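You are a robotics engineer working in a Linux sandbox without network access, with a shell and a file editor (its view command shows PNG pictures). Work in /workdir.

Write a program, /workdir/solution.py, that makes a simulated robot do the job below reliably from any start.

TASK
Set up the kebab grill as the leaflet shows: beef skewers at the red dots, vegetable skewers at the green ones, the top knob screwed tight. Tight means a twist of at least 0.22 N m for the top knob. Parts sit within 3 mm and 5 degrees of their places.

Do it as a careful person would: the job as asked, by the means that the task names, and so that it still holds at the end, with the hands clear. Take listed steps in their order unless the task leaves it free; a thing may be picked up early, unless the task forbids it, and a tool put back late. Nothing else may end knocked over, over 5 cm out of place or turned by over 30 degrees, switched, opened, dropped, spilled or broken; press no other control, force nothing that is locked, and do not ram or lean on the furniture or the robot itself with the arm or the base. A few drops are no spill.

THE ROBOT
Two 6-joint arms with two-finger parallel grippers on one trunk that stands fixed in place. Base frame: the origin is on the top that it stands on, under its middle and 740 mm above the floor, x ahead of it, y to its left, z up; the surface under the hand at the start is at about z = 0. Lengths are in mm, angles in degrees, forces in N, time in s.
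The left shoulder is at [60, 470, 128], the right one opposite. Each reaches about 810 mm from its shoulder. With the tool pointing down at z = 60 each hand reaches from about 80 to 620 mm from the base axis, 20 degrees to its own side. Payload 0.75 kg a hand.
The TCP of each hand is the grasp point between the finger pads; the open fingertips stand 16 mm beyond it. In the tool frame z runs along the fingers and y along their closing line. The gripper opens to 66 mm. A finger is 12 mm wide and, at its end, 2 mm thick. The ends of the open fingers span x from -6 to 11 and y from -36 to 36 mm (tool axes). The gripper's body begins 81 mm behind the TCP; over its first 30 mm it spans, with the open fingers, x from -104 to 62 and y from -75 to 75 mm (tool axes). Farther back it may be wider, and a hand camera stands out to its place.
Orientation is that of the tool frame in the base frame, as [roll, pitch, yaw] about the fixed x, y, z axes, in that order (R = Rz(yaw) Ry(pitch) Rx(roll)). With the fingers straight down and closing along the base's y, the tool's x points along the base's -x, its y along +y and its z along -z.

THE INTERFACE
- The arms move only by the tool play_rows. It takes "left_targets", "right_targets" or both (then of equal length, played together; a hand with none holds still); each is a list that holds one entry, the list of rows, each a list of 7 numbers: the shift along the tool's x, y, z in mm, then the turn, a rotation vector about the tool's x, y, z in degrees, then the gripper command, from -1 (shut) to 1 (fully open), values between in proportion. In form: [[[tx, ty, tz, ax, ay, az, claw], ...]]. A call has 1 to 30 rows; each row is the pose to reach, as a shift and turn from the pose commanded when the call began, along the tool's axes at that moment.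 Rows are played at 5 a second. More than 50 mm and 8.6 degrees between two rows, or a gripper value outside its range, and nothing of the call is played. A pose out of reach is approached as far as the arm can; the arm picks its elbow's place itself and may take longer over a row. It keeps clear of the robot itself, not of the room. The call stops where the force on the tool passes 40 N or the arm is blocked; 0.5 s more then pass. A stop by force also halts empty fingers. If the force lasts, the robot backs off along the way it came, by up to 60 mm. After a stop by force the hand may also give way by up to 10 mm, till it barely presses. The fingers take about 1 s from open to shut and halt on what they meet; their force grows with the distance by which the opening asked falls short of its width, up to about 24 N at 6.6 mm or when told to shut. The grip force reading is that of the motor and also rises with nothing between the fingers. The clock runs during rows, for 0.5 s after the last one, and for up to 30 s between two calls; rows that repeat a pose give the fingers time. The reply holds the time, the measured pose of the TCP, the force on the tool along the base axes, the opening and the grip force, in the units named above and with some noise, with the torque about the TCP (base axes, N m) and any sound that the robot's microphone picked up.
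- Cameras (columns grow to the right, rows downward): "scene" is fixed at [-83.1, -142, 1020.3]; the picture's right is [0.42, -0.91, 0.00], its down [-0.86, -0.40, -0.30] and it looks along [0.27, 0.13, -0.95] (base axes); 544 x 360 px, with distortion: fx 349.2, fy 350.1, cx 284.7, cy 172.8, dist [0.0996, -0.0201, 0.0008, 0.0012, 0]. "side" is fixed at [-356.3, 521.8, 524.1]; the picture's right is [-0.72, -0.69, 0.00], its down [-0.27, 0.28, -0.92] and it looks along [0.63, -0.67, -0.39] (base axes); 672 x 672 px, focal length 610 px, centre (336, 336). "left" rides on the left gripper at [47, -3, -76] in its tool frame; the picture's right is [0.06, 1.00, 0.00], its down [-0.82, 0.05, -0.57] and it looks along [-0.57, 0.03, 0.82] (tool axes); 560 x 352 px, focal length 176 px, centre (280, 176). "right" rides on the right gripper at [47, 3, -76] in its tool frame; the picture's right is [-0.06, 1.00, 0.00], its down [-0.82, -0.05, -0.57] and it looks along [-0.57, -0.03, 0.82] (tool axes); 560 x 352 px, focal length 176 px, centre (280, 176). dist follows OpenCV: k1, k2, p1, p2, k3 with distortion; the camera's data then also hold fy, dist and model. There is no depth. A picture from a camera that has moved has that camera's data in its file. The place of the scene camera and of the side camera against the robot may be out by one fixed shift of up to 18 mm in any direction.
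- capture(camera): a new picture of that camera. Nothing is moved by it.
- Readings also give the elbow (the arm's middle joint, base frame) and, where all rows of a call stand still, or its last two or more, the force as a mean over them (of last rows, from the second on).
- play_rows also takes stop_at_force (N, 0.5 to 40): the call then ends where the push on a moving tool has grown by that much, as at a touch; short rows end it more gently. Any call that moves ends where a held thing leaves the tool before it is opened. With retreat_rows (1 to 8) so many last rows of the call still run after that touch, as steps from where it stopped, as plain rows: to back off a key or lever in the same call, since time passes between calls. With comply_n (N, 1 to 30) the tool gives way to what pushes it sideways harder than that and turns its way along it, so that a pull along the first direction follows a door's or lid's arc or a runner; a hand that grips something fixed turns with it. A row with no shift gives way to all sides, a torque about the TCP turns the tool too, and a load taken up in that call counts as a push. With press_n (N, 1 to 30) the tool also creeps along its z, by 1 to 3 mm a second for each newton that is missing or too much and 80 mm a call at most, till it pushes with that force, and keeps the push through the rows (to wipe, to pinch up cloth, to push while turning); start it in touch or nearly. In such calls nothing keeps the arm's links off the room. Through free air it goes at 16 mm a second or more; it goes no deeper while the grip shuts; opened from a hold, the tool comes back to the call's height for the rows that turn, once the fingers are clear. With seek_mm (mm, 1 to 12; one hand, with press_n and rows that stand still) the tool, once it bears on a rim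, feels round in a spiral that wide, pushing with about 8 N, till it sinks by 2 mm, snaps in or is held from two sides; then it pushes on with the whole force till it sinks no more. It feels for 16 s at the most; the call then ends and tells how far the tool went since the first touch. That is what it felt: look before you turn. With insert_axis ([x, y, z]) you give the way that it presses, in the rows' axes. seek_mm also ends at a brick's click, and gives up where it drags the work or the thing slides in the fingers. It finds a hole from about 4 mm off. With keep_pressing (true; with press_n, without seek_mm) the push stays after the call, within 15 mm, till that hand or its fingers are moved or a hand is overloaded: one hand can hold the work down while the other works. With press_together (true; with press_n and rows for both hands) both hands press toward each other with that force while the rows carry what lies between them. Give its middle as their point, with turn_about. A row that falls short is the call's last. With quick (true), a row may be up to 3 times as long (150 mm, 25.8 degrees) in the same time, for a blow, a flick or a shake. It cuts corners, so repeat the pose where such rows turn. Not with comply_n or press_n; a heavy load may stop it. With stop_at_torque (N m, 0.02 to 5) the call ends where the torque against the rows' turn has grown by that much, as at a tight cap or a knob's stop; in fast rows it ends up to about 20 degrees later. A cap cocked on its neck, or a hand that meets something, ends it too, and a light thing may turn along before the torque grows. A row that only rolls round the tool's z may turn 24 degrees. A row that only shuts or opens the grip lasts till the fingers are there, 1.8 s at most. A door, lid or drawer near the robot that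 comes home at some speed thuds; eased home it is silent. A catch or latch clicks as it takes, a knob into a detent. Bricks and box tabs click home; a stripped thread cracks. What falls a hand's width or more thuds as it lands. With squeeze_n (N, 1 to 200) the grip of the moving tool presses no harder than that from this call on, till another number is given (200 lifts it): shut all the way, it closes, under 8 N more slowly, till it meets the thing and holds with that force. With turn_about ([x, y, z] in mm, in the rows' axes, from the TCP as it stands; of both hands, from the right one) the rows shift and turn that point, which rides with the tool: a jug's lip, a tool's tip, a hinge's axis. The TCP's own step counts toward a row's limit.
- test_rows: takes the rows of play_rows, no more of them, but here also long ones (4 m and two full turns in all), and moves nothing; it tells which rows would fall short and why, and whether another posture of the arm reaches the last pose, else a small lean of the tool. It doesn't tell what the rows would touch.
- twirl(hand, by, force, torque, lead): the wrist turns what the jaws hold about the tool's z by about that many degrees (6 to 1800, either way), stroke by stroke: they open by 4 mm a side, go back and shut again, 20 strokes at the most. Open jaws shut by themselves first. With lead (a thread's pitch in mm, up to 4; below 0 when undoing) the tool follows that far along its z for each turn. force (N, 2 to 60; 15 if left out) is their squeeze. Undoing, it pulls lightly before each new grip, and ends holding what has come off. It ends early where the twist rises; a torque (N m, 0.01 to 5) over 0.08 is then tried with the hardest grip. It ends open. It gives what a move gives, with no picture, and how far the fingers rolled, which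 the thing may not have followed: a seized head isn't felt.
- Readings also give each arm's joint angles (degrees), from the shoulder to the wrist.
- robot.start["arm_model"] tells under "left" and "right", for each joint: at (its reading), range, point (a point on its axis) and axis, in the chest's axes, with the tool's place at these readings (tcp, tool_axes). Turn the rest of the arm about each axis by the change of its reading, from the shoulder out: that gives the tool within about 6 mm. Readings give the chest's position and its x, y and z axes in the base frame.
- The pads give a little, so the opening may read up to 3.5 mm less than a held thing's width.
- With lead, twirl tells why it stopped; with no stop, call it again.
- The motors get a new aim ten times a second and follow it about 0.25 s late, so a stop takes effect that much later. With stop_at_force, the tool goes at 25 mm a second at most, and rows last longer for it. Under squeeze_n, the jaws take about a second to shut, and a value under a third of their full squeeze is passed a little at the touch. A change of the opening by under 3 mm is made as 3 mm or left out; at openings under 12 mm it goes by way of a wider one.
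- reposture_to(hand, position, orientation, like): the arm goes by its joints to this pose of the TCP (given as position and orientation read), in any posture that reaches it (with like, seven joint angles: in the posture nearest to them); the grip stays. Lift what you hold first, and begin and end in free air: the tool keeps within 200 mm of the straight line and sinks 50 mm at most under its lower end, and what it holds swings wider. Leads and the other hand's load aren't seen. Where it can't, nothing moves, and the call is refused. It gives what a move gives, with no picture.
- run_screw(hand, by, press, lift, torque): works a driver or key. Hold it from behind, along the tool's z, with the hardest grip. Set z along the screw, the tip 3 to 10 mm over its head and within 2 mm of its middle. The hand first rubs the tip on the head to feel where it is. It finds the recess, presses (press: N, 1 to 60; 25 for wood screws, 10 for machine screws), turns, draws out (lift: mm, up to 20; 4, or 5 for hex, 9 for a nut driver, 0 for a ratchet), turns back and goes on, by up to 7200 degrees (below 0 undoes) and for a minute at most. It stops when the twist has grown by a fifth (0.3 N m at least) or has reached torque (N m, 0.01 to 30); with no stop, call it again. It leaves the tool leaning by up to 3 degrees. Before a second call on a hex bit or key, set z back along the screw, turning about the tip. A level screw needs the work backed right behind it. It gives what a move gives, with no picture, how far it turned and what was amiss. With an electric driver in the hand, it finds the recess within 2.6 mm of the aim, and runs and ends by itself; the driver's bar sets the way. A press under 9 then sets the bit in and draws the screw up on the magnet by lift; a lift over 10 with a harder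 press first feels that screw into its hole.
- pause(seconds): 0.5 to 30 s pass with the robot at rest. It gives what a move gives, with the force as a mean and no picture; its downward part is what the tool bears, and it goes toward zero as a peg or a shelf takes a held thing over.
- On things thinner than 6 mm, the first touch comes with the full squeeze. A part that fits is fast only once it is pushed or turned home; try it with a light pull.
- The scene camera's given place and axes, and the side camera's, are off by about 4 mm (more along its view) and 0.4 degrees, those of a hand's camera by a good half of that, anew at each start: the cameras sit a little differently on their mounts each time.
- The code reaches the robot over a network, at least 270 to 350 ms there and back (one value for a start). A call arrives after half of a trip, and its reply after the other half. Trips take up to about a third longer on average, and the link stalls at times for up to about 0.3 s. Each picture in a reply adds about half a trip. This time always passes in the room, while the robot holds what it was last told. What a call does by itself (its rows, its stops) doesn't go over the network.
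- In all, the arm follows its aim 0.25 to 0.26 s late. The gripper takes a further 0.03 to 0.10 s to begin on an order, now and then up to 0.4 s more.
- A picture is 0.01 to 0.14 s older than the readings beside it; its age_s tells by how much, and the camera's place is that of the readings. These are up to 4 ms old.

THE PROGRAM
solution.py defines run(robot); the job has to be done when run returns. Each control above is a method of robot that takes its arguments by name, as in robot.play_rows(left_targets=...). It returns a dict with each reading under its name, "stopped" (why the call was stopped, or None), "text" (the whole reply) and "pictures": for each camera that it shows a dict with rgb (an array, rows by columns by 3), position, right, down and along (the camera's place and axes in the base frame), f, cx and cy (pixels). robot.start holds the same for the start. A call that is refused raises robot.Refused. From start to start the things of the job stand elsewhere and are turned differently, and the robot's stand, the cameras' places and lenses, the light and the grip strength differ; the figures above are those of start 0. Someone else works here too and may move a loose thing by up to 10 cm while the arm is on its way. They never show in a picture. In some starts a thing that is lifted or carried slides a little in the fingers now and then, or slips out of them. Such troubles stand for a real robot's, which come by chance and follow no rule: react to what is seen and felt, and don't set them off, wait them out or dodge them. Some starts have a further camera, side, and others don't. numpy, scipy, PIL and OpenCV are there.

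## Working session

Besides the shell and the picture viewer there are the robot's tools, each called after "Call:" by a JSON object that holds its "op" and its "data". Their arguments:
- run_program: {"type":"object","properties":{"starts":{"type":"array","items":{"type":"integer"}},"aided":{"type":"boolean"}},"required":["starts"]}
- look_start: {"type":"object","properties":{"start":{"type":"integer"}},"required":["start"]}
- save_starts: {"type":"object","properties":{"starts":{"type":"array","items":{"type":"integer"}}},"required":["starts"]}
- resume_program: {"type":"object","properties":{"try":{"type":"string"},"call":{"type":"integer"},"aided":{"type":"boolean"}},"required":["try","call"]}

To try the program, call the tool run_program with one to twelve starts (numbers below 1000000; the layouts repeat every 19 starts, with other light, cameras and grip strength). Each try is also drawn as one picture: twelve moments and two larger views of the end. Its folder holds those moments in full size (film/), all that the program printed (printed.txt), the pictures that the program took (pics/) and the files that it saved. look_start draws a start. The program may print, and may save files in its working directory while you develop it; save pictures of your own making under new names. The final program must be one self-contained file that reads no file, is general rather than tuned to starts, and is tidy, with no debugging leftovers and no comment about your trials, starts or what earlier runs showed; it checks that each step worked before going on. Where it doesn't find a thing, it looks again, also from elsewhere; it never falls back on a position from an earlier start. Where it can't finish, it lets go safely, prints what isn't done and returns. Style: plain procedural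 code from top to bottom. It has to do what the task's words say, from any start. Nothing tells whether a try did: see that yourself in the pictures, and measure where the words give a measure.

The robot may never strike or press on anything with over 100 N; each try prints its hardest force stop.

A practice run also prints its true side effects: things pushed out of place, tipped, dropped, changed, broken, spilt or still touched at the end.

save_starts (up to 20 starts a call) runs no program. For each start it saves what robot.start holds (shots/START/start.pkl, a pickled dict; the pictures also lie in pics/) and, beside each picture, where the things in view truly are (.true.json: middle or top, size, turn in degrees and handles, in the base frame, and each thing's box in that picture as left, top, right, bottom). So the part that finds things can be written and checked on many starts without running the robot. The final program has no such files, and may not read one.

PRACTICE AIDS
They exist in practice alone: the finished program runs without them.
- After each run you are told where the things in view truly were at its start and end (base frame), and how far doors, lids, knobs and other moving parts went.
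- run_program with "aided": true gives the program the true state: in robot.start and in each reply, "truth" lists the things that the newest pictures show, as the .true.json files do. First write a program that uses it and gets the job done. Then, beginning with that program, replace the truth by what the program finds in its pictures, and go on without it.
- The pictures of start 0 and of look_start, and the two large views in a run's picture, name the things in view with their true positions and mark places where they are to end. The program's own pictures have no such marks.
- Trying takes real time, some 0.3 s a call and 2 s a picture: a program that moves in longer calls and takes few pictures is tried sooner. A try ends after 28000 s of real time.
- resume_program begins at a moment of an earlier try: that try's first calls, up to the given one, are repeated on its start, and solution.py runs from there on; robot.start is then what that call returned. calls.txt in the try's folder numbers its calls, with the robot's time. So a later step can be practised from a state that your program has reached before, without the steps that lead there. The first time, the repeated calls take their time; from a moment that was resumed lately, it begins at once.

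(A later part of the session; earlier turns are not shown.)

Call:
{"op": "run_program", "data": {"starts": [0,12,5,3,9,11]}}

```text
start 0: the program ran to its end; ended at 963 s after 422 calls; force stops 0; side effects: kb star is still touched; picture: runs/008_start0/film.png
truly, at the start (base frame, mm): kebab grill base middle [310.0, -8.0, 127.0], turned -89.0 degrees; heater collar middle [470.0, -193.0, 10.0], turned -79.0 degrees; heater guard middle [482.0, 81.0, 82.0], turned 88.0 degrees; drip cup middle [156.0, -282.0, 21.0], turned -40.0 degrees; beef skewer middle [181.0, 241.0, 107.0], turned -70.0 degrees; drip cup middle [235.0, -370.0, 21.0], turned 145.0 degrees; vegetable skewer middle [202.0, 182.0, 107.0], turned -70.0 degrees; drip cup middle [408.0, -336.0, 21.0], turned -175.0 degrees; beef skewer middle [261.0, 203.0, 107.0], turned -70.0 degrees; drip cup middle [245.0, -218.0, 21.0], turned 139.0 degrees; vegetable skewer middle [240.0, 262.0, 107.0], turned -70.0 degrees; drip cup middle [331.0, -214.0, 21.0], turned -30.0 degrees; beef skewer middle [298.0, 283.0, 107.0], turned -70.0 degrees; drip cup middle [143.0, -20.0, 21.0], turned -140.0 degrees; vegetable skewer middle [319.0, 225.0, 107.0], turned -70.0 degrees; top star middle [478.0, 203.0, 8.0], turned 101.0 degrees
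truly, at the end (base frame, mm): kebab grill base middle [310.0, -8.0, 127.0], turned -89.0 degrees; heater collar middle [310.0, -8.0, 55.0], turned -76.0 degrees; heater guard middle [310.0, -10.0, 139.0], turned 103.0 degrees; drip cup middle [369.0, -6.0, 66.0], turned -131.0 degrees; beef skewer middle [253.0, -9.0, 155.0], turned -101.0 degrees; drip cup middle [278.0, 44.0, 66.0], turned -85.0 degrees; vegetable skewer middle [369.0, -10.0, 155.0], turned -143.0 degrees; drip cup middle [340.0, -59.0, 66.0], turned 116.0 degrees; beef skewer middle [341.0, 42.0, 155.0], turned -79.0 degrees; drip cup middle [280.0, -60.0, 66.0], turned 0.0 degrees; vegetable skewer middle [277.0, 41.0, 155.0], turned -127.0 degrees; drip cup middle [249.0, -8.0, 66.0], turned 79.0 degrees; beef skewer middle [342.0, -64.0, 144.0], turned -11.0 degrees; drip cup middle [338.0, 44.0, 66.0], turned -68.0 degrees; vegetable skewer middle [278.0, -62.0, 155.0], turned -16.0 degrees; top star middle [308.0, -9.0, 277.0], turned 24.0 degrees
py", line 1384, in assemble
    done = mount(place, part, *how)
  File "solution.py", line 1335, in mount
    trouble("the %s doesn't go on" % kind)
    ~~~~~~~^^^^^^^^^^^^^^^^^^^^^^^^^^^^^^^
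  File "solution.py", line 432, in trouble
    raise RuntimeError(why)
RuntimeError: the star doesn't go on

real 1750 s {'calls': 422, 'pics': 71}

start 12: the program ran to its end; ended at 941 s after 413 calls; force stops 0; side effects: kb star is still touched; picture: runs/008_start12/film.png
truly, at the start (base frame, mm): kebab grill base middle [310.0, -10.0, 127.0], turned -90.0 degrees; heater collar middle [452.0, -262.0, 10.0], turned -44.0 degrees; heater guard middle [580.0, 194.0, 82.0], turned -126.0 degrees; drip cup middle [216.0, -212.0, 21.0], turned -111.0 degrees; beef skewer middle [221.0, 270.0, 107.0], turned -102.0 degrees; drip cup middle [327.0, -277.0, 21.0], turned 165.0 degrees; vegetable skewer middle [208.0, 209.0, 107.0], turned -102.0 degrees; drip cup middle [291.0, -171.0, 21.0], turned 1.0 degrees; beef skewer middle [269.0, 196.0, 107.0], turned -102.0 degrees; drip cup middle [42.0, -184.0, 21.0], turned -64.0 degrees; vegetable skewer middle [282.0, 257.0, 107.0], turned -102.0 degrees; drip cup middle [157.0, -81.0, 21.0], turned -154.0 degrees; beef skewer middle [343.0, 244.0, 107.0], turned -102.0 degrees; drip cup middle [225.0, -374.0, 21.0], turned 157.0 degrees; vegetable skewer middle [330.0, 183.0, 107.0], turned -102.0 degrees; top star middle [511.0, 77.0, 8.0], turned -89.0 degrees
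truly, at the end (base frame, mm): kebab grill base middle [310.0, -10.0, 127.0], turned -90.0 degrees; heater collar middle [310.0, -9.0, 55.0], turned 76.0 degrees; heater guard middle [309.0, -9.0, 139.0], turned 174.0 degrees; drip cup middle [280.0, 42.0, 66.0], turned 13.0 degrees; beef skewer middle [338.0, 41.0, 155.0], turned -23.0 degrees; drip cup middle [369.0, -10.0, 66.0], turned 107.0 degrees; vegetable skewer middle [277.0, 43.0, 155.0], turned -56.0 degrees; drip cup middle [280.0, -61.0, 66.0], turned -58.0 degrees; beef skewer middle [252.0, -13.0, 155.0], turned 149.0 degrees; drip cup middle [341.0, 42.0, 66.0], turned -115.0 degrees; vegetable skewer middle [372.0, -9.0, 155.0], turned -36.0 degrees; drip cup middle [340.0, -62.0, 66.0], turned 2.0 degrees; beef skewer middle [343.0, -64.0, 155.0], turned -28.0 degrees; drip cup middle [249.0, -10.0, 66.0], turned -53.0 degrees; vegetable skewer middle [279.0, -65.0, 155.0], turned 176.0 degrees; top star middle [309.0, -11.0, 277.0], turned -96.0 degrees
py", line 1384, in assemble
    done = mount(place, part, *how)
  File "solution.py", line 1335, in mount
    trouble("the %s doesn't go on" % kind)
    ~~~~~~~^^^^^^^^^^^^^^^^^^^^^^^^^^^^^^^
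  File "solution.py", line 432, in trouble
    raise RuntimeError(why)
RuntimeError: the star doesn't go on

real 1764 s {'calls': 413, 'pics': 71}

start 5: the program ran to its end; ended at 894 s after 379 calls; force stops 0; side effects: kb star is still touched; picture: runs/008_start5/film.png
truly, at the start (base frame, mm): kebab grill base middle [273.0, -16.0, 127.0], turned -94.0 degrees; heater collar middle [452.0, -255.0, 10.0], turned -86.0 degrees; heater guard middle [456.0, -38.0, 82.0], turned 142.0 degrees; drip cup middle [202.0, -194.0, 21.0], turned 65.0 degrees; beef skewer middle [316.0, 215.0, 107.0], turned -62.0 degrees; drip cup middle [174.0, -292.0, 21.0], turned 10.0 degrees; vegetable skewer middle [345.0, 160.0, 107.0], turned -62.0 degrees; drip cup middle [290.0, -184.0, 21.0], turned -98.0 degrees; beef skewer middle [399.0, 189.0, 107.0], turned -62.0 degrees; drip cup middle [318.0, -268.0, 21.0], turned -103.0 degrees; vegetable skewer middle [371.0, 244.0, 107.0], turned -62.0 degrees; drip cup middle [378.0, -173.0, 21.0], turned -99.0 degrees; beef skewer middle [426.0, 273.0, 107.0], turned -62.0 degrees; drip cup middle [246.0, -275.0, 21.0], turned -91.0 degrees; vegetable skewer middle [454.0, 218.0, 107.0], turned -62.0 degrees; top star middle [604.0, 172.0, 8.0], turned 64.0 degrees
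truly, at the end (base frame, mm): kebab grill base middle [273.0, -16.0, 127.0], turned -94.0 degrees; heater collar middle [272.0, -16.0, 55.0], turned -101.0 degrees; heater guard middle [272.0, -16.0, 139.0], turned 130.0 degrees; drip cup middle [306.0, 35.0, 66.0], turned -27.0 degrees; beef skewer middle [307.0, 32.0, 155.0], turned -72.0 degrees; drip cup middle [300.0, -69.0, 66.0], turned -67.0 degrees; vegetable skewer middle [331.0, -22.0, 155.0], turned -108.0 degrees; drip cup middle [332.0, -19.0, 66.0], turned -124.0 degrees; beef skewer middle [212.0, -15.0, 155.0], turned -95.0 degrees; drip cup middle [246.0, 39.0, 66.0], turned 5.0 degrees; vegetable skewer middle [241.0, -67.0, 155.0], turned -80.0 degrees; drip cup middle [239.0, -65.0, 66.0], turned 28.0 degrees; beef skewer middle [300.0, -71.0, 155.0], turned -25.0 degrees; drip cup middle [213.0, -12.0, 66.0], turned -3.0 degrees; vegetable skewer middle [246.0, 36.0, 155.0], turned -98.0 degrees; top star middle [272.0, -16.0, 275.0], turned 33.0 degrees
py", line 1384, in assemble
    done = mount(place, part, *how)
  File "solution.py", line 1335, in mount
    trouble("the %s doesn't go on" % kind)
    ~~~~~~~^^^^^^^^^^^^^^^^^^^^^^^^^^^^^^^
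  File "solution.py", line 432, in trouble
    raise RuntimeError(why)
RuntimeError: the star doesn't go on

real 1650 s {'calls': 379, 'pics': 70}

start 3: the program ran to its end; ended at 326 s after 112 calls; force stops 0; side effects: kb guard is still touched; picture: runs/008_start3/film.png
truly, at the start (base frame, mm): kebab grill base middle [318.0, 8.0, 127.0], turned -85.0 degrees; heater collar middle [478.0, -206.0, 10.0], turned 13.0 degrees; heater guard middle [482.0, -19.0, 82.0], turned -56.0 degrees; drip cup middle [111.0, -77.0, 21.0], turned -13.0 degrees; beef skewer middle [279.0, 244.0, 107.0], turned -78.0 degrees; drip cup middle [245.0, -186.0, 21.0], turned 157.0 degrees; vegetable skewer middle [292.0, 184.0, 107.0], turned -78.0 degrees; drip cup middle [117.0, -224.0, 21.0], turned 157.0 degrees; beef skewer middle [353.0, 197.0, 107.0], turned -78.0 degrees; drip cup middle [272.0, -323.0, 21.0], turned -37.0 degrees; vegetable skewer middle [339.0, 258.0, 107.0], turned -78.0 degrees; drip cup middle [383.0, -167.0, 21.0], turned -105.0 degrees; beef skewer middle [400.0, 271.0, 107.0], turned -78.0 degrees; drip cup middle [399.0, -361.0, 21.0], turned 105.0 degrees; vegetable skewer middle [413.0, 211.0, 107.0], turned -78.0 degrees; top star middle [581.0, 139.0, 8.0], turned 177.0 degrees
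truly, at the end (base frame, mm): kebab grill base middle [318.0, 8.0, 127.0], turned -85.0 degrees; heater collar middle [317.0, 8.0, 55.0], turned 24.0 degrees; heater guard middle [313.0, -4.0, 353.0], turned -60.0 degrees; drip cup middle [111.0, -77.0, 21.0], turned -13.0 degrees; beef skewer middle [279.0, 244.0, 107.0], turned -78.0 degrees; drip cup middle [245.0, -186.0, 21.0], turned 157.0 degrees; vegetable skewer middle [292.0, 184.0, 107.0], turned -78.0 degrees; drip cup middle [117.0, -224.0, 21.0], turned 157.0 degrees; beef skewer middle [353.0, 197.0, 107.0], turned -78.0 degrees; drip cup middle [272.0, -323.0, 21.0], turned -37.0 degrees; vegetable skewer middle [339.0, 258.0, 107.0], turned -78.0 degrees; drip cup middle [383.0, -167.0, 21.0], turned -105.0 degrees; beef skewer middle [400.0, 271.0, 107.0], turned -78.0 degrees; drip cup middle [399.0, -361.0, 21.0], turned 105.0 degrees; vegetable skewer middle [413.0, 211.0, 107.0], turned -78.0 degrees; top star middle [581.0, 139.0, 8.0], turned 177.0 degrees
y", line 1384, in assemble
    done = mount(place, part, *how)
  File "solution.py", line 1335, in mount
    trouble("the %s doesn't go on" % kind)
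    ~~~~~~~^^^^^^^^^^^^^^^^^^^^^^^^^^^^^^^
  File "solution.py", line 432, in trouble
    raise RuntimeError(why)
RuntimeError: the guard doesn't go on

real 497 s {'calls': 112, 'pics': 25}

start 9: the program ran to its end; ended at 414 s after 139 calls; force stops 0; side effects: kb cup4 is still touched; picture: runs/008_start9/film.png
truly, at the start (base frame, mm): kebab grill base middle [289.0, 22.0, 127.0], turned -76.0 degrees; heater collar middle [174.0, -372.0, 10.0], turned 105.0 degrees; heater guard middle [469.0, -67.0, 82.0], turned -32.0 degrees; drip cup middle [136.0, -150.0, 21.0], turned 179.0 degrees; beef skewer middle [276.0, 251.0, 107.0], turned -92.0 degrees; drip cup middle [444.0, -381.0, 21.0], turned 137.0 degrees; vegetable skewer middle [274.0, 189.0, 107.0], turned -92.0 degrees; drip cup middle [427.0, -265.0, 21.0], turned -142.0 degrees; beef skewer middle [336.0, 186.0, 107.0], turned -92.0 degrees; drip cup middle [191.0, -247.0, 21.0], turned -134.0 degrees; vegetable skewer middle [338.0, 248.0, 107.0], turned -92.0 degrees; drip cup middle [298.0, -159.0, 21.0], turned -66.0 degrees; beef skewer middle [400.0, 246.0, 107.0], turned -92.0 degrees; drip cup middle [326.0, -268.0, 21.0], turned 61.0 degrees; vegetable skewer middle [398.0, 184.0, 107.0], turned -92.0 degrees; top star middle [580.0, 189.0, 8.0], turned 139.0 degrees
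truly, at the end (base frame, mm): kebab grill base middle [289.0, 22.0, 127.0], turned -76.0 degrees; heater collar middle [289.0, 21.0, 55.0], turned -76.0 degrees; heater guard middle [289.0, 20.0, 139.0], turned 13.0 degrees; drip cup middle [305.0, 79.0, 66.0], turned 105.0 degrees; beef skewer middle [276.0, 251.0, 107.0], turned -92.0 degrees; drip cup middle [444.0, -381.0, 21.0], turned 137.0 degrees; vegetable skewer middle [274.0, 189.0, 107.0], turned -92.0 degrees; drip cup middle [427.0, -265.0, 21.0], turned -142.0 degrees; beef skewer middle [336.0, 186.0, 107.0], turned -92.0 degrees; drip cup middle [191.0, -247.0, 21.0], turned -134.0 degrees; vegetable skewer middle [338.0, 248.0, 107.0], turned -92.0 degrees; drip cup middle [300.0, -160.0, 69.0], turned -70.0 degrees; beef skewer middle [400.0, 246.0, 107.0], turned -92.0 degrees; drip cup middle [326.0, -268.0, 21.0], turned 61.0 degrees; vegetable skewer middle [398.0, 184.0, 107.0], turned -92.0 degrees; top star middle [580.0, 189.0, 8.0], turned 139.0 degrees
, part, place)
  File "solution.py", line 1236, in bring
    trouble("there is no way to the place of the " + kind)
    ~~~~~~~^^^^^^^^^^^^^^^^^^^^^^^^^^^^^^^^^^^^^^^^^^^^^^^
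  File "solution.py", line 432, in trouble
    raise RuntimeError(why)
RuntimeError: there is no way to the place of the cup

real 671 s {'calls': 139, 'pics': 28}

start 11: the program ran to its end; ended at 980 s after 408 calls; force stops 0; side effects: kb star is still touched; picture: runs/008_start11/film.png
truly, at the start (base frame, mm): kebab grill base middle [280.0, 12.0, 127.0], turned -83.0 degrees; heater collar middle [481.0, -182.0, 10.0], turned -87.0 degrees; heater guard middle [477.0, 11.0, 82.0], turned -92.0 degrees; drip cup middle [408.0, -182.0, 21.0], turned 91.0 degrees; beef skewer middle [286.0, 323.0, 107.0], turned -93.0 degrees; drip cup middle [118.0, -172.0, 21.0], turned 137.0 degrees; vegetable skewer middle [282.0, 261.0, 107.0], turned -93.0 degrees; drip cup middle [204.0, 209.0, 21.0], turned 12.0 degrees; beef skewer middle [344.0, 258.0, 107.0], turned -93.0 degrees; drip cup middle [308.0, -231.0, 21.0], turned 146.0 degrees; vegetable skewer middle [348.0, 320.0, 107.0], turned -93.0 degrees; drip cup middle [316.0, -328.0, 21.0], turned 11.0 degrees; beef skewer middle [409.0, 316.0, 107.0], turned -93.0 degrees; drip cup middle [142.0, -309.0, 21.0], turned -132.0 degrees; vegetable skewer middle [406.0, 254.0, 107.0], turned -93.0 degrees; top star middle [553.0, 167.0, 8.0], turned -114.0 degrees
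truly, at the end (base frame, mm): kebab grill base middle [280.0, 12.0, 127.0], turned -83.0 degrees; heater collar middle [280.0, 11.0, 55.0], turned -22.0 degrees; heater guard middle [279.0, 10.0, 139.0], turned -82.0 degrees; drip cup middle [256.0, -43.0, 66.0], turned -141.0 degrees; beef skewer middle [220.0, 3.0, 155.0], turned -139.0 degrees; drip cup middle [338.0, 20.0, 66.0], turned 105.0 degrees; vegetable skewer middle [337.0, 17.0, 155.0], turned 162.0 degrees; drip cup middle [302.0, 68.0, 66.0], turned 130.0 degrees; beef skewer middle [317.0, -38.0, 155.0], turned -145.0 degrees; drip cup middle [220.0, 5.0, 66.0], turned -98.0 degrees; vegetable skewer middle [245.0, 58.0, 155.0], turned -155.0 degrees; drip cup middle [243.0, 60.0, 66.0], turned 139.0 degrees; beef skewer middle [300.0, 69.0, 155.0], turned -91.0 degrees; drip cup middle [316.0, -35.0, 66.0], turned 176.0 degrees; vegetable skewer middle [258.0, -40.0, 155.0], turned -164.0 degrees; top star middle [278.0, 12.0, 278.0], turned -134.0 degrees
py", line 1384, in assemble
    done = mount(place, part, *how)
  File "solution.py", line 1335, in mount
    trouble("the %s doesn't go on" % kind)
    ~~~~~~~^^^^^^^^^^^^^^^^^^^^^^^^^^^^^^^
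  File "solution.py", line 432, in trouble
    raise RuntimeError(why)
RuntimeError: the star doesn't go on

real 1721 s {'calls': 408, 'pics': 74}
```

```bash
cd /workdir && grep -v "  at " runs/008_start0/log.txt | cut -c1-170 | head -150
```

```text
46 152s p15 survey be181,239 be261,204 be297,284 ve319,226 ve239,262 ve203,181 st483,204 co476,-190 cu148,-20 cu339,-213 cu240,-368 cu250,-216 cu415,-333 cu162,-281 kn464
46 152s p15 CHECKPOINT survey
46 152s p15 MOUNT collar 1 None right 6.30 46.00 over [17.  31.9 99.  60.6 52.1 66.3]
49 187s p16 locate collar 1 0.87 [-1.  -0.  -2.4]
55 196s p16 shut [2.  1.  0.6] 52.80 23.60
56 199s p16 bring 7.68 [ 50.1   9.   79.9  33.8  58.5 129.8]
58 204s p17 hold collar 0.90 [ 1.5 -0.3  0.9] [0.  0.2 0. ]
58 204s p17 wide collar 0.65 [ 1.4 -0.3  0.3] [-0.1  2.2 -0. ]
58 204s p17 base 0.97 56 [-0.1  0.6 -0.1  0.3]
71 231s p18 hold collar 0.90 [ 0.3 -0.   0.1] [-0.1  0.6  0. ]
71 231s p18 wide collar 0.90 [ 0.2 -0.  -0. ] [-0.1  0.9 -0. ]
71 231s p18 base 0.95 55 [ 0.2  0.5 -0.   0.3]
90 267s p19 PLACED collar 1 0.70 [-0.   0.7  0.2]
90 267s p19 base 0.76 94 [-0.8  1.3 -0.6  0.2]
90 267s p19 CHECKPOINT collar 1
90 267s p19 MOUNT guard 1 None right 22.28 50.00 under [52.9 41.6 54.5 -4.  34.1  5.1]
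94 277s p20 locate guard 1 0.64 [1.2 0.6 0.3]
99 285s p20 shut [-0.4  0.9  1.2] 44.80 24.10
100 288s p20 bring 20.90 [61.2  9.3 53.2 -0.3 67.6  0.4]
102 292s p21 hold guard 0.83 [ 1.5  0.1 -0.4] [-0.   1.2 -0. ]
102 292s p21 wide guard 0.74 [ 5.2  0.  -2.5] [0.  4.1 0. ]
102 292s p21 base 0.00 0 [0. 0. 0. 0.]
123 339s p22 PLACED guard 1 0.69 [ 1.4 -2.4  1.3]
123 339s p22 base 0.80 16 [1.  0.4 0.2 0.3]
123 339s p22 CHECKPOINT guard 1
123 339s p22 MOUNT cup 1 1 left 16.56 25.00 over [-71.9  45.8  59.  -19.4  91.2 -49.6]
128 360s p23 locate cup 1 0.97 [-0.3  0.3  0.8]
131 366s p23 shut [ 0.3  0.5 -0.6] 18.50 24.00
132 368s p23 bring 15.10 [-46.8  36.5  62.  -24.4  87.7 -75.2]
134 374s p24 hold cup 0.52 [ 1.4 -0.1 -0. ] [-0.1  0.8 -0. ]
134 374s p24 wide cup 0.75 [ 2.4 -0.4 -4.3] [-0.3  0.8 -0. ]
134 374s p24 base 0.80 47 [-1.4  0.8 -0.9 -0.4]
144 388s p25 PLACED cup 1 0.76 [ 0.6  1.2 -9.4]
144 388s p25 base 0.92 77 [-1.   1.  -0.7 -0.3]
144 388s p25 CHECKPOINT cup 1
144 388s p25 MOUNT cup 6 0 right 20.04 33.00 over [ 61.   10.1 124.1   0.5  78.7   0.7]
148 403s p26 locate cup 6 0.80 [ 0.4 -0.1 -0.2]
152 409s p26 shut [-0.  -0.7 -0.2] 17.10 23.90
153 412s p26 bring 20.00 [44.3 48.1 43.7 33.1 92.  83.6]
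155 418s p27 hold cup 0.76 [ 0.3 -0.2 -0.1] [-0.  -0.4 -0. ]
155 418s p27 wide cup 0.45 [ 0.5 -0.  -1.7] [-0.1 -3.5  0. ]
155 418s p27 base 0.86 57 [-0.9 -0.3 -0.9  0.2]
166 434s p28 PLACED cup 6 0.71 [ -0.5  -2.5 -10.8]
166 434s p28 base 0.92 72 [-0.7 -0.1 -1.2  0.2]
166 434s p28 CHECKPOINT cup 6
166 434s p28 MOUNT cup 3 2 right 19.79 33.00 over [ 29.6   9.2 126.   -0.2  77.8  -0.3]
169 443s p29 locate cup 3 0.81 [ 2.4 -0.9  0.6]
173 449s p29 shut [-0.5  0.1  0. ] 19.60 23.80
174 452s p29 bring 20.26 [ 77.9  48.1  43.9 -33.2  91.9 -83.4]
177 461s p30 hold cup 0.87 [-0.  -0.1 -0. ] [ 0.2  0.2 -0. ]
177 461s p30 wide cup 0.52 [ 0.   0.1 -6.3] [ 0.  -3.1 -0. ]
177 461s p30 base 0.78 49 [-0.9  0.3 -1.1  0.1]
188 477s p31 PLACED cup 3 0.74 [-1.1 -1.  -9.5]
188 477s p31 base 0.85 68 [-0.7  0.1 -0.9  0.1]
188 477s p31 CHECKPOINT cup 3
188 477s p31 MOUNT cup 4 4 right 16.56 25.00 over [ 52.4  20.1 105.3   1.   79.6   2. ]
192 491s p32 locate cup 4 0.79 [ 1.  -0.8  0.8]
196 497s p32 shut [0.2 0.4 0.1] 17.10 24.20
197 500s p32 bring 16.40 [ 55.1  12.1 101.6  19.2  47.1 133.5]
200 509s p33 hold cup 0.77 [-0.1 -0.1 -0.1] [ 0.1  0.1 -0. ]
200 509s p33 wide cup 0.55 [ 0.8 -0.  -7. ] [0.  0.7 0. ]
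200 509s p33 base 0.80 37 [-0.5  0.1 -0.9 -0.3]
207 521s p34 PLACED cup 4 0.57 [-1.4 -0.3 -4.7]
207 521s p34 base 0.86 62 [-0.7  0.4 -1.   0.3]
207 521s p34 CHECKPOINT cup 4
207 521s p34 MOUNT cup 2 3 right 16.56 25.00 over [42.1 30.1 88.3  0.9 86.6  1.9]
210 531s p35 locate cup 2 0.87 [-1.4 -0.   0.7]
215 538s p35 shut [-0.4 -0.2 -0.8] 19.20 24.10
216 541s p35 bring 16.23 [ 76.6  35.3  64.1 -24.1  88.  -71.9]
219 550s p36 hold cup 0.43 [-0.1 -0.3 -0. ] [-0.1 -1.2  0. ]
219 550s p36 wide cup 0.79 [-0.4 -0.  -3.7] [ 0.1 -1.  -0. ]
219 550s p36 base 0.85 35 [-0.4  0.5 -1.   0.2]
230 565s p37 PLACED cup 2 0.59 [ 1.6  0.7 -3.7]
230 565s p37 base 0.83 60 [-0.8  0.4 -0.7  0.3]
230 565s p37 CHECKPOINT cup 2
230 565s p37 MOUNT cup 5 5 right 16.56 25.00 over [ 24.5  29.7  88.9  -6.5  85.7 -13.6]
234 576s p38 locate cup 5 0.84 [-0.5 -1.2 -0.8]
239 584s p38 shut [-0.1  0.8 -1.4] 17.10 24.20
240 587s p38 bring 16.62 [45.6 35.2 64.2 24.3 87.9 71.6]
242 592s p39 hold cup 0.73 [-0.4 -0.2 -0. ] [ 0.1 -0.  -0. ]
242 592s p39 wide cup 0.64 [ 0.4 -0.2 -8.4] [-0.4  0.8 -0. ]
242 592s p39 base 0.71 32 [-0.8  0.3 -0.8  0.3]
253 608s p40 PLACED cup 5 0.78 [-0.6  0.2  0.8]
253 608s p40 base 0.83 58 [-0.8  0.2 -0.7  0.2]
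253 608s p40 CHECKPOINT cup 5
253 608s p40 MOUNT beef skewer 3 5 left 16.10 35.00 under [-16.   -7.4 114.2 -34.   84.1 111. ]
257 622s p41 locate beef skewer 3 0.83 [7.3 1.5 0.1]
260 627s p41 shut [ 0.8 -0.5 -0.4] 8.80 23.60
262 630s p42 bring 16.71 [-62.1  28.3  47.8   1.9  68.9  -3.2]
265 640s p43 hold beef skewer 0.65 [ 1.   0.2 -0.6] [ 0.6  1.  -0. ]
265 640s p43 wide beef skewer 0.65 [ 1.2  0.2 -0.7] [0.6 1.2 0. ]
265 640s p43 base 0.00 0 [0. 0. 0. 0.]
278 662s p44 PLACED beef skewer 3 0.61 [ 0.2  0.3 -2.6]
278 662s p44 base 0.00 0 [0. 0. 0. 0.]
278 662s p44 CHECKPOINT beef skewer 3
278 662s p44 MOUNT beef skewer 2 1 left 23.35 25.00 under [-47.  -18.7 121.5 -11.7  54.5  27.9]
281 670s p45 locate beef skewer 2 0.91 [5.7 0.9 0.7]
284 675s p45 shut [ 0.6 -0.2 -1. ] 8.80 23.70
286 678s p46 bring 27.36 [-51.7  15.7  63.8 -11.6  78.1  27.7]
288 682s p47 hold beef skewer 0.76 [-0.5 -0.   0.1] [ 0.2 -0.4  0. ]
288 682s p47 wide beef skewer 0.76 [-0.5  0.   0.2] [ 0.2 -0.4  0. ]
288 682s p47 base 0.85 47 [ 0.4  1.  -0.3 -0.1]
296 695s p48 PLACED beef skewer 2 1.00 [ 3.8 -1.5  0.6]
296 695s p48 base 0.91 64 [ 0.3  0.8 -0.2  0. ]
296 695s p48 CHECKPOINT beef skewer 2
296 695s p48 MOUNT beef skewer 1 3 left 26.21 25.00 under [-81.2 -22.6 124.8  25.6  75.3 -87.3]
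299 703s p49 locate beef skewer 1 0.95 [4.  0.9 3. ]
302 708s p49 shut [ 0.2  0.9 -0.9] 8.80 23.90
304 712s p50 bring 28.97 [-74.5  20.3  56.9  17.7  84.8 -44.3]
306 716s p51 hold beef skewer 0.93 [-0.1 -0.  -0.6] [-0.2 -0.1  0. ]
306 716s p51 wide beef skewer 0.94 [-0.  -0.  -0.7] [-0.2 -0.1  0. ]
306 716s p51 base 0.96 50 [ 0.1  0.2  0.2 -0.1]
317 734s p52 PLACED beef skewer 1 0.91 [3.6 2.8 3. ]
317 734s p52 base 1.00 63 [ 0.   0.1  0.2 -0.1]
317 734s p52 CHECKPOINT beef skewer 1
317 734s p52 MOUNT vegetable skewer 1 4 left 16.14 25.00 under [-30.   -6.5 109.7 -25.   69.7  77.3]
320 743s p53 locate vegetable skewer 1 0.84 [6.4 0.9 0.3]
323 748s p53 shut [ 0.3 -0.4 -1.2] 8.40 23.60
325 751s p54 bring 14.88 [-69.8  34.2  33.9   8.6  88.  -19.2]
327 758s p55 hold vegetable skewer 0.80 [-0.1  0.1 -0.1] [ 0.2 -0.1 -0. ]
327 758s p55 wide vegetable skewer 0.80 [ 0.2  0.1 -0.3] [ 0.2  0.  -0. ]
327 758s p55 base 0.94 17 [ 0.4  0.6 -0.   0.1]
340 784s p56 PLACED vegetable skewer 1 1.00 [-1.  -2.4  1.1]
340 784s p56 base 0.96 23 [0.4 0.4 0.  0.1]
340 784s p56 CHECKPOINT vegetable skewer 1
340 784s p56 MOUNT vegetable skewer 3 0 left 16.72 25.00 under [-79.   -8.1 111.4  25.6  77.6 -94.8]
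343 790s p57 locate vegetable skewer 3 0.76 [7.2 0.9 0. ]
346 796s p57 shut [-0.4  0.2 -1.6] 8.80 24.10
348 799s p58 bring 17.74 [-54.3  30.7  39.8  -6.1  85.   14.1]
350 806s p59 hold vegetable skewer 0.61 [-0.6 -0.1  0.4] [-0.3  0.2  0. ]
350 806s p59 wide vegetable skewer 0.57 [-1.8 -0.1  1.2] [-0.3 -0.4  0. ]
350 806s p59 base 0.95 18 [0.8 0.9 0.  0.4]
362 827s p60 PLACED vegetable skewer 3 0.98 [ 3.2  1.1 -0.2]
362 827s p60 base 0.96 24 [ 0.7  1.4 -0.2  0. ]
362 827s p60 CHECKPOINT vegetable skewer 3
362 827s p60 MOUNT vegetable skewer 2 2 left 30.00 25.00 under [ -66.7  -12.2  115.5   24.    84.8 -110.6]
365 835s p61 locate vegetable skewer 2 0.88 [ 6.1 -0.1  0.9]
368 841s p61 shut [ 0.2  0.  -1. ] 8.80 23.60
370 844s p62 bring 21.75 [-70.2  13.1  67.8  19.7  83.  -50.6]
372 849s p63 hold vegetable skewer 0.86 [ 0.  -0.2 -0.1] [-0.6  0.1  0. ]
372 849s p63 wide vegetable skewer 0.86 [ 0.1 -0.2 -0.2] [-0.6  0.2 -0. ]
372 849s p63 base 0.93 28 [-0.5  0.7 -0.  -0.2]
383 866s p64 PLACED vegetable skewer 2 0.88 [1.8 0.7 1.4]
383 866s p64 base 0.96 51 [-0.3  0.4  0.2  0. ]
383 866s p64 CHECKPOINT vegetable skewer 2
383 866s p64 MOUNT star 1 None left 12.99 20.00 under [-34.2  24.9  98.9   8.6  37.3 -21.4]
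386 874s p65 locate star 1 0.94 [-1.7  1.2 -1.9]
389 881s p65 shut [-0.1  0.5 -1.4] 24.50 24.20
390 883s p65 bring 15.58 [-57.9  31.   34.6 -10.3  96.8  27.9]
392 889s p66 hold star 0.34 [-0.3  0.1 -0.6] [0.2 0.4 0.4]
```

View /workdir/runs/008_start0/film.png

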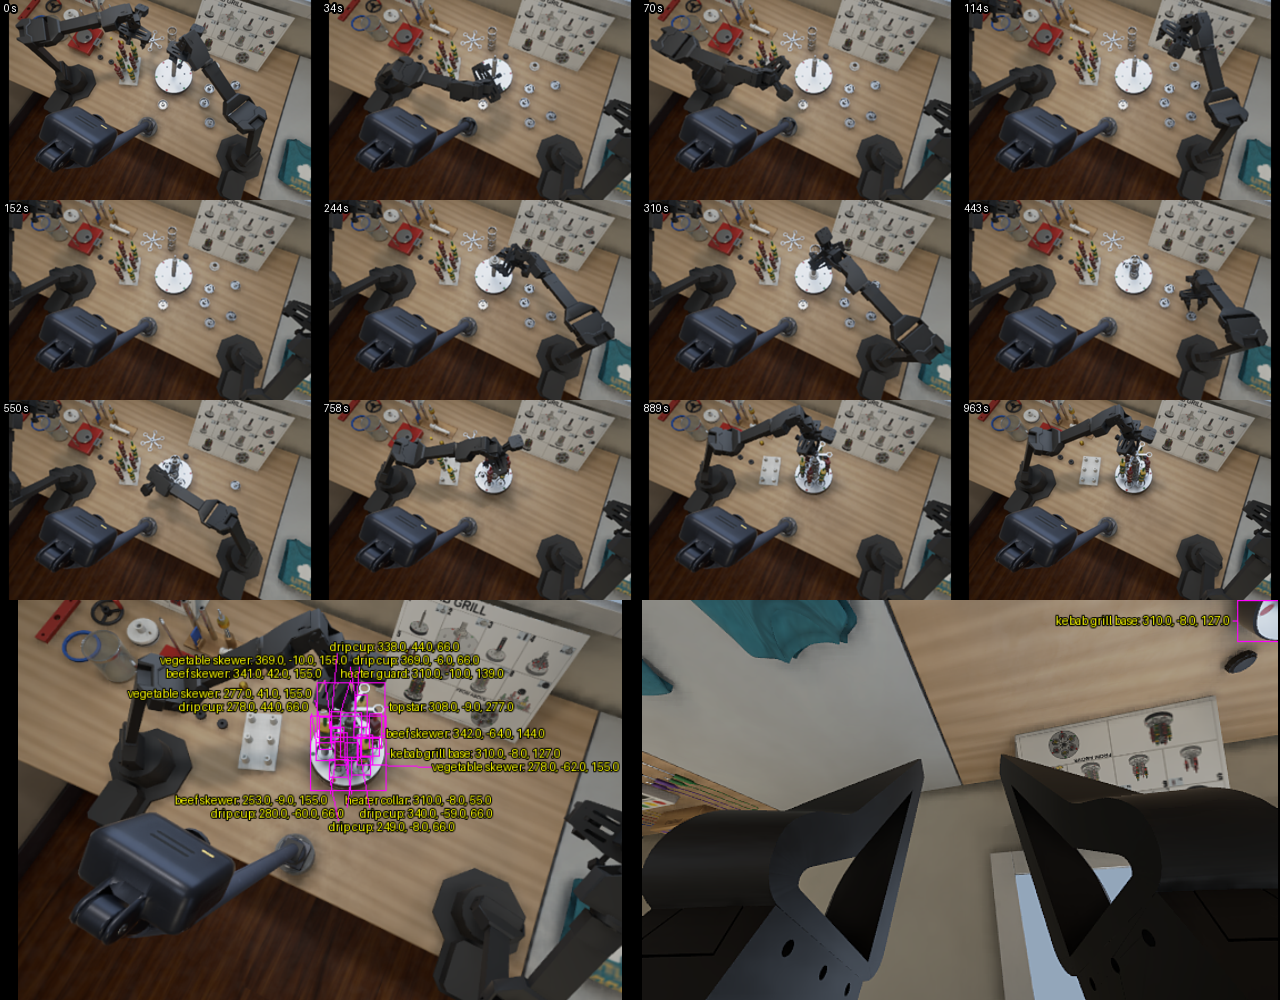

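```bash
cd /workdir && for s in 0 12 5 11; do echo == $s; sed -n '/MOUNT star/,/TROUBLE/p' runs/008_start$s/log.txt | cut -c1-150; done; echo; sed -n '/MOUNT beef skewer 3/,/CHECKPOINT/p' runs/008_start0/log.txt | cut -c1-150
```

```text
== 0
383 866s p64 MOUNT star 1 None left 12.99 20.00 under [-34.2  24.9  98.9   8.6  37.3 -21.4]
386 874s p65 locate star 1 0.94 [-1.7  1.2 -1.9]
389 881s p65 shut [-0.1  0.5 -1.4] 24.50 24.20
390 883s p65 bring 15.58 [-57.9  31.   34.6 -10.3  96.8  27.9]
392 889s p66 hold star 0.34 [-0.3  0.1 -0.6] [0.2 0.4 0.4]
392 889s p66 wide star 0.31 [-3.2 -0.  -6.2] [-0.4 -2.8 -0.2]
392 889s p66 base 0.89 8 [ 0.2  0.6 -0.1  0.2]
393 894s p66   at [-0.2  0.1 36.5] miss [ 0.  -0.2  2.5] [ 3.4 -7.3  3. ]
397 898s p66   at [ 0.2  1.  36.2] miss [-1.  -0.3  2.8] [-2.8  3.2 -3.2]
398 901s p66   at [ 1.   1.4 34.3] miss [-1.7  0.2 -7.3] [ 3.7 -6.8  5.4]
399 904s p66   at [ 0.6  2.3 30.5] miss [-2.3 -0.7 -3.5] [ 3.3 -5.9  3.5]
400 908s p66   at [ 0.6  2.4 30.8] miss [-2.4 -0.7 -3.8] [ 3.6 -4.7  2.7]
401 911s p66   at [ 0.7  2.4 30.6] miss [-2.4 -0.7 -3.6] [ 2.8 -4.5  4.2]
402 914s p66   at [ 0.5  1.9 30.2] miss [-1.9 -0.6 -3.2] [ 3.5 -4.2  4.3]
403 917s p66   at [ 0.4  1.8 28.6] miss [ -1.8  -0.6 -22.6] [ 3.5 -3.2 11.2]
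405 920s p67 hold star 0.30 [-0.2 -0.2 -0.3] [-0.1  0.7 -0.6]
405 920s p67 wide star 0.34 [-3.  -0.   2.2] [ 0.1  6.9 -0.4]
405 920s p67 base 0.62 5 [-0.3 -0.  -0.1  0.3]
406 925s p67   at [ 1.7  1.  37.5] miss [-1.7  0.9  1.5] [ 4.3 -6.5  3.2]
407 926s p67   at [ 0.1  0.5 37.5] miss [-0.5 -0.2  1.5] [ 4.1 -6.9  3.5]
408 928s p67   at [-0.   0.2 34.1] miss [-0.1 -0.1 -7.1] [ 2.5 -4.7  5.7]
409 932s p67   at [ 0.3  0.5 33.9] miss [-0.6 -0.  -6.9] [ 0.9 -2.9  4.1]
410 935s p67   at [ 0.4  2.1 28.9] miss [-2.  -0.8 -1.9] [ 4.  -5.4  3.1]
411 938s p67   at [-0.2  2.3 27.6] miss [ -1.9  -1.4 -21.6] [ 4.  -3.5 10.5]
413 941s p68 hold star 0.29 [-0.1 -0.   0.1] [-0.   0.5 -0.4]
413 941s p68 wide star 0.30 [-1.5 -0.2 -0.5] [-0.3  9.8 -0.3]
413 941s p68 base 0.00 0 [0. 0. 0. 0.]
414 945s p68   at [-0.6  0.2 38.1] miss [ 0.1 -0.7  0.9] [ 3.6 -6.1  2. ]
414 945s p68   at [-0.6  0.2 38.1] miss [ 0.1 -0.7  0.9] [ 3.6 -6.1  2. ]
415 948s p68   at [-0.5  0.2 33.7] miss [ 0.1 -0.6 -6.7] [ 3.2 -4.6  6. ]
416 952s p68   at [-1.1  0.5 33.7] miss [ 0.2 -1.2 -6.7] [ 1.9 -4.5  6.5]
417 955s p68   at [-0.4  2.2 28.5] miss [-1.7 -1.5 -1.5] [ 4.9 -5.8  3.8]
418 957s p68   at [ 0.1  2.  27.3] miss [ -1.7  -1.  -21.3] [ 3.8 -4.2 10.6]
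419 961s p68 TROUBLE the star doesn't go on
== 12
378 863s p64 MOUNT star 1 None left 13.83 20.00 under [-43.1  41.5  68.7   6.5  50.6 -18. ]
381 869s p65 locate star 1 0.91 [0.8 1.  0.4]
386 877s p65 shut [-0.2 -0.8  1.9] 23.70 32.80
387 880s p65 bring 12.94 [-67.6  32.2  32.9  12.2  99.1 -34.3]
389 885s p66 hold star 0.37 [ 0.1  0.1 -0.1] [ 0.3 -0.2 -0.1]
389 885s p66 wide star 0.42 [-1.1  0.1  0.7] [-0.2  2.  -0.4]
389 885s p66 base 0.00 0 [0. 0. 0. 0.]
390 889s p66   at [ 0.1 -0.6 37.2] miss [-0.1  0.6  1.8] [ 3.8 -7.9  2.3]
392 891s p66   at [-0.5 -0.2 38.7] miss [0.5 0.2 0.3] [ 2.3 -7.   3. ]
393 894s p66   at [-0.5  0.2 33.6] miss [ 0.5 -0.2 -6.6] [ 0.7 -4.4  5. ]
394 897s p66   at [-0.4  0.5 30.2] miss [ 0.4 -0.5 -3.2] [ 2.6 -4.5  3. ]
395 900s p66   at [ 0.2  0.9 30. ] miss [ -0.2  -0.9 -24. ] [-0.1 -2.6 12.6]
397 903s p67 hold star 0.47 [-0. -0.  0.] [ 0.1  0.7 -0.6]
397 903s p67 wide star 0.45 [-0. -0. -0.] [ 0.1  0.8 -0.6]
397 903s p67 base 0.00 0 [0. 0. 0. 0.]
398 908s p67   at [ 1.6  0.2 39. ] miss [-1.6 -0.2  0. ] [ 3.  -7.3  1.6]
399 908s p67   at [ 0.2  0.5 39.5] miss [-0.2 -0.5 -0.5] [ 2.  -6.6  2.4]
400 911s p67   at [-0.5  0.2 30.8] miss [ 0.5 -0.2 -3.8] [ 3.4 -4.9  5. ]
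401 914s p67   at [-0.9  0.3 30.6] miss [ 0.9 -0.3 -3.6] [ 0.5 -0.7 -1.1]
402 918s p67   at [-0.8  0.1 30.8] miss [ 0.8 -0.1 -3.8] [ 2.6 -5.8  3.8]
403 921s p67   at [-0.8  0.1 30.6] miss [ 0.8 -0.1 -3.6] [ 2.  -4.3  2.1]
404 925s p67   at [-0.4  0.2 30.6] miss [ 0.4 -0.2 -3.6] [ 1.7 -6.2  3.3]
406 927s p68 hold star 0.43 [ 0.1  0.1 -0.2] [-0.1 -0.  -0.3]
406 927s p68 wide star 0.30 [-1.1 -0.   0.1] [ 0.   4.  -0.6]
406 927s p68 base 0.80 8 [-0.2  0.5 -0.1  0. ]
407 931s p68   at [-0.1 -0.1 39.1] miss [ 0.1  0.1 -0.1] [ 2.8 -7.4  2.9]
407 931s p68   at [-0.1 -0.1 39.1] miss [ 0.1  0.1 -0.1] [ 2.8 -7.4  2.9]
408 934s p68   at [-0.4  0.3 30.5] miss [ 0.4 -0.3 -3.5] [ 2.4 -7.   4.7]
409 936s p68   at [ 0.4  1.2 30.1] miss [ -0.3  -1.2 -24.1] [ 1.7 -4.5 13. ]
410 940s p68 TROUBLE the star doesn't go on
== 5
348 824s p63 MOUNT star 1 None left 11.27 20.00 over [-32.4  50.9  51.5  13.4  62.  138.7]
351 832s p64 locate star 1 0.97 [-2.6  1.8  2.2]
356 841s p64 shut [-0.3 -0.2 -1.3] 23.60 33.50
357 844s p64 bring 17.26 [-70.6  28.2  39.   11.8  96.1 145.9]
360 852s p65 hold star 0.48 [ 0.4 -0.2  0.1] [0.  0.7 0.5]
360 852s p65 wide star 0.51 [ 0.2 -0.2  0. ] [-0.  -2.1  0.6]
360 852s p65 base 0.96 23 [ 0.4  0.4 -0.1  0. ]
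361 856s p65   at [-0.1 -1.3 39.2] miss [ 1.2  0.5 -0.2] [ 2.5 -7.9  2.5]
362 857s p65   at [-0.  -0.5 38.4] miss [0.5 0.2 0.6] [ 2.1 -7.3  2.5]
363 859s p65   at [ 0.2 -0.2 34.5] miss [ 0.1  0.2 -7.5] [ 2.6 -6.7  5.9]
364 863s p65   at [ 0.7  1.3 29.9] miss [-1.5  0.  -2.9] [ 1.5 -6.3  3.2]
365 865s p65   at [ 0.   0.1 23.7] miss [ -0.1  -0.  -17.7] [ 0.7 -5.3 10. ]
367 868s p66 hold star 0.32 [ 0.   0.2 -0.3] [-0.   0.7  0.7]
367 868s p66 wide star 0.36 [ 0.3  0.2 -1.5] [ 0.1 -0.5  1.3]
367 868s p66 base 1.00 23 [ 0.3  0.2  0.1 -0. ]
368 872s p66   at [ 0.5 -0.4 38.8] miss [0.1 0.6 0.2] [ 3.1 -6.6  3.6]
368 872s p66   at [ 0.5 -0.4 38.8] miss [0.1 0.6 0.2] [ 3.1 -6.6  3.6]
369 875s p66   at [-0.3 -0.  26.8] miss [ 0.2 -0.3  0.2] [ 2.6 -7.1  3.4]
370 877s p66   at [ 0.2  0.3 23.4] miss [ -0.3   0.1 -17.4] [ 0.  -3.6 10.6]
372 880s p67 hold star 0.35 [ 0.1  0.1 -0.3] [-0.1  0.7  1.9]
372 880s p67 wide star 0.26 [-1.7 -0.   4.3] [ 0.1 -0.   1.1]
372 880s p67 base 1.00 23 [ 0.3  0.2  0.1 -0. ]
373 884s p67   at [ 0.2  0.  37.7] miss [-0.1  0.1  1.3] [ 3.2 -7.7  2. ]
373 884s p67   at [ 0.2  0.  37.7] miss [-0.1  0.1  1.3] [ 3.2 -7.7  2. ]
374 887s p67   at [-0.1  0.  27. ] miss [-0.  -0.1 -0. ] [ 1.8 -6.2  2.6]
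375 889s p67   at [ 0.1  0.2 23.5] miss [ -0.2   0.  -17.5] [-0.1 -4.3  9.7]
376 892s p67 TROUBLE the star doesn't go on
== 11
368 902s p67 MOUNT star 1 None left 13.22 20.00 under [-35.6  40.8  70.2  16.5  55.2 -50.7]
371 910s p68 locate star 1 0.84 [ 0.3 -0.1  1.2]
377 920s p68 shut [-0.7 -1.5  0.6] 24.00 33.20
378 922s p68 bring 15.39 [-69.7  22.7  48.6  14.8  94.7 -45.1]
380 928s p69 hold star 0.38 [-0.1  0.3 -0.5] [ 0.1 -0.4  0.6]
380 928s p69 wide star 0.29 [-3.1  0.2 -1.2] [-0.  13.6  0. ]
380 928s p69 base 0.00 0 [0. 0. 0. 0.]
381 931s p69   at [-0.5  0.2 37. ] miss [ 0.1 -0.5  2. ] [ 2.3 -6.2  1.4]
385 935s p69   at [ 0.1 -0.1 37.8] miss [-0.   0.1  1.2] [-1.5  3.7 -2.9]
386 938s p69   at [-0.3  0.1 30.2] miss [ 0.1 -0.3 -3.2] [ 2.2 -5.7  3.5]
387 940s p69   at [ 0.6  1.6 29.6] miss [ -1.6  -0.5 -23.6] [-0.1 -4.3 13.8]
389 943s p70 hold star 0.41 [ 0.   0.1 -0.2] [0.2 0.8 0.2]
389 943s p70 wide star 0.29 [-2.  -0.1 -5.9] [ 0.1 -5.1  0.4]
389 943s p70 base 0.00 0 [0. 0. 0. 0.]
390 947s p70   at [ 0.1 -0.4 36.5] miss [0.2 0.3 2.5] [ 1.8 -6.6  2.1]
394 951s p70   at [-0.2  0.9 38.3] miss [-0.6 -0.7  0.7] [ 2.  -5.   1.8]
395 954s p70   at [ 0.2 -0.1 31.1] miss [-0.   0.3 -4.1] [ 3.  -5.1  3.8]
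396 957s p70   at [-0.  -0.2 30.9] miss [ 0.2  0.1 -3.9] [ 2.8 -5.7  3.6]
397 960s p70   at [-0.3 -0.3 30.4] miss [ 0.4 -0.  -3.4] [ 3.3 -5.6  3.1]
398 963s p70   at [-0.2  0.8 29.9] miss [ -0.5  -0.7 -23.9] [ 1.9 -1.9 13.7]
400 966s p71 hold star 0.35 [-0.2  0.   0. ] [ 0.2 -0.2  0.2]
400 966s p71 wide star 0.27 [-3.9  0.1  1.2] [-0.2 11.8 -0.1]
400 966s p71 base 0.00 0 [0. 0. 0. 0.]
401 970s p71   at [-0.3 -3.1 37.7] miss [2.7 1.7 1.3] [ 2.9 -5.5  1.8]
402 971s p71   at [ 0.2  0.1 38.2] miss [-0.2  0.1  0.8] [ 2.2 -4.9  1.7]
403 973s p71   at [-0.2  0.3 29.9] miss [-0.1 -0.4 -2.9] [ 2.4 -6.   3. ]
404 975s p71   at [-0.2  1.  29.7] miss [ -0.7  -0.8 -23.7] [ 2.2 -4.  13.4]
405 978s p71 TROUBLE the star doesn't go on

253 608s p40 MOUNT beef skewer 3 5 left 16.10 35.00 under [-16.   -7.4 114.2 -34.   84.1 111. ]
257 622s p41 locate beef skewer 3 0.83 [7.3 1.5 0.1]
260 627s p41 shut [ 0.8 -0.5 -0.4] 8.80 23.60
262 630s p42 bring 16.71 [-62.1  28.3  47.8   1.9  68.9  -3.2]
265 640s p43 hold beef skewer 0.65 [ 1.   0.2 -0.6] [ 0.6  1.  -0. ]
265 640s p43 wide beef skewer 0.65 [ 1.2  0.2 -0.7] [0.6 1.2 0. ]
265 640s p43 base 0.00 0 [0. 0. 0. 0.]
266 644s p43   at [ 0.5  1.1 30.9] miss [ 0.7 -0.9  1.1] [ 2.7 -6.   1. ]
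270 648s p43   at [-1.1  0.5 32. ] miss [1.  0.7 0. ] [ 2.2 -3.8 -0.4]
271 650s p43   at [ 0.4 -3.4 26.9] miss [-3.2  1.3 -6.9] [ 1.7 -4.4  3.9]
272 653s p43   at [ 0.6 -2.1 19.9] miss [-2.1  0.5  0.1] [ 2.9 -5.1  1.3]
273 656s p43   at [-0.3 -2.6 -4.9] miss [-2.1  1.6 -0.1] [ 3.1 -5.4  1.6]
274 657s p43   at [ -0.8  -2.6 -10. ] miss [-1.8  1.9  0. ] [ 2.9 -5.7  1.8]
275 658s p43   at [ -0.5  -2.6 -10.5] miss [-2.   1.7 -0. ] [ 3.2 -5.9  1.6]
278 662s p44 PLACED beef skewer 3 0.61 [ 0.2  0.3 -2.6]
278 662s p44 base 0.00 0 [0. 0. 0. 0.]
278 662s p44 CHECKPOINT beef skewer 3
```

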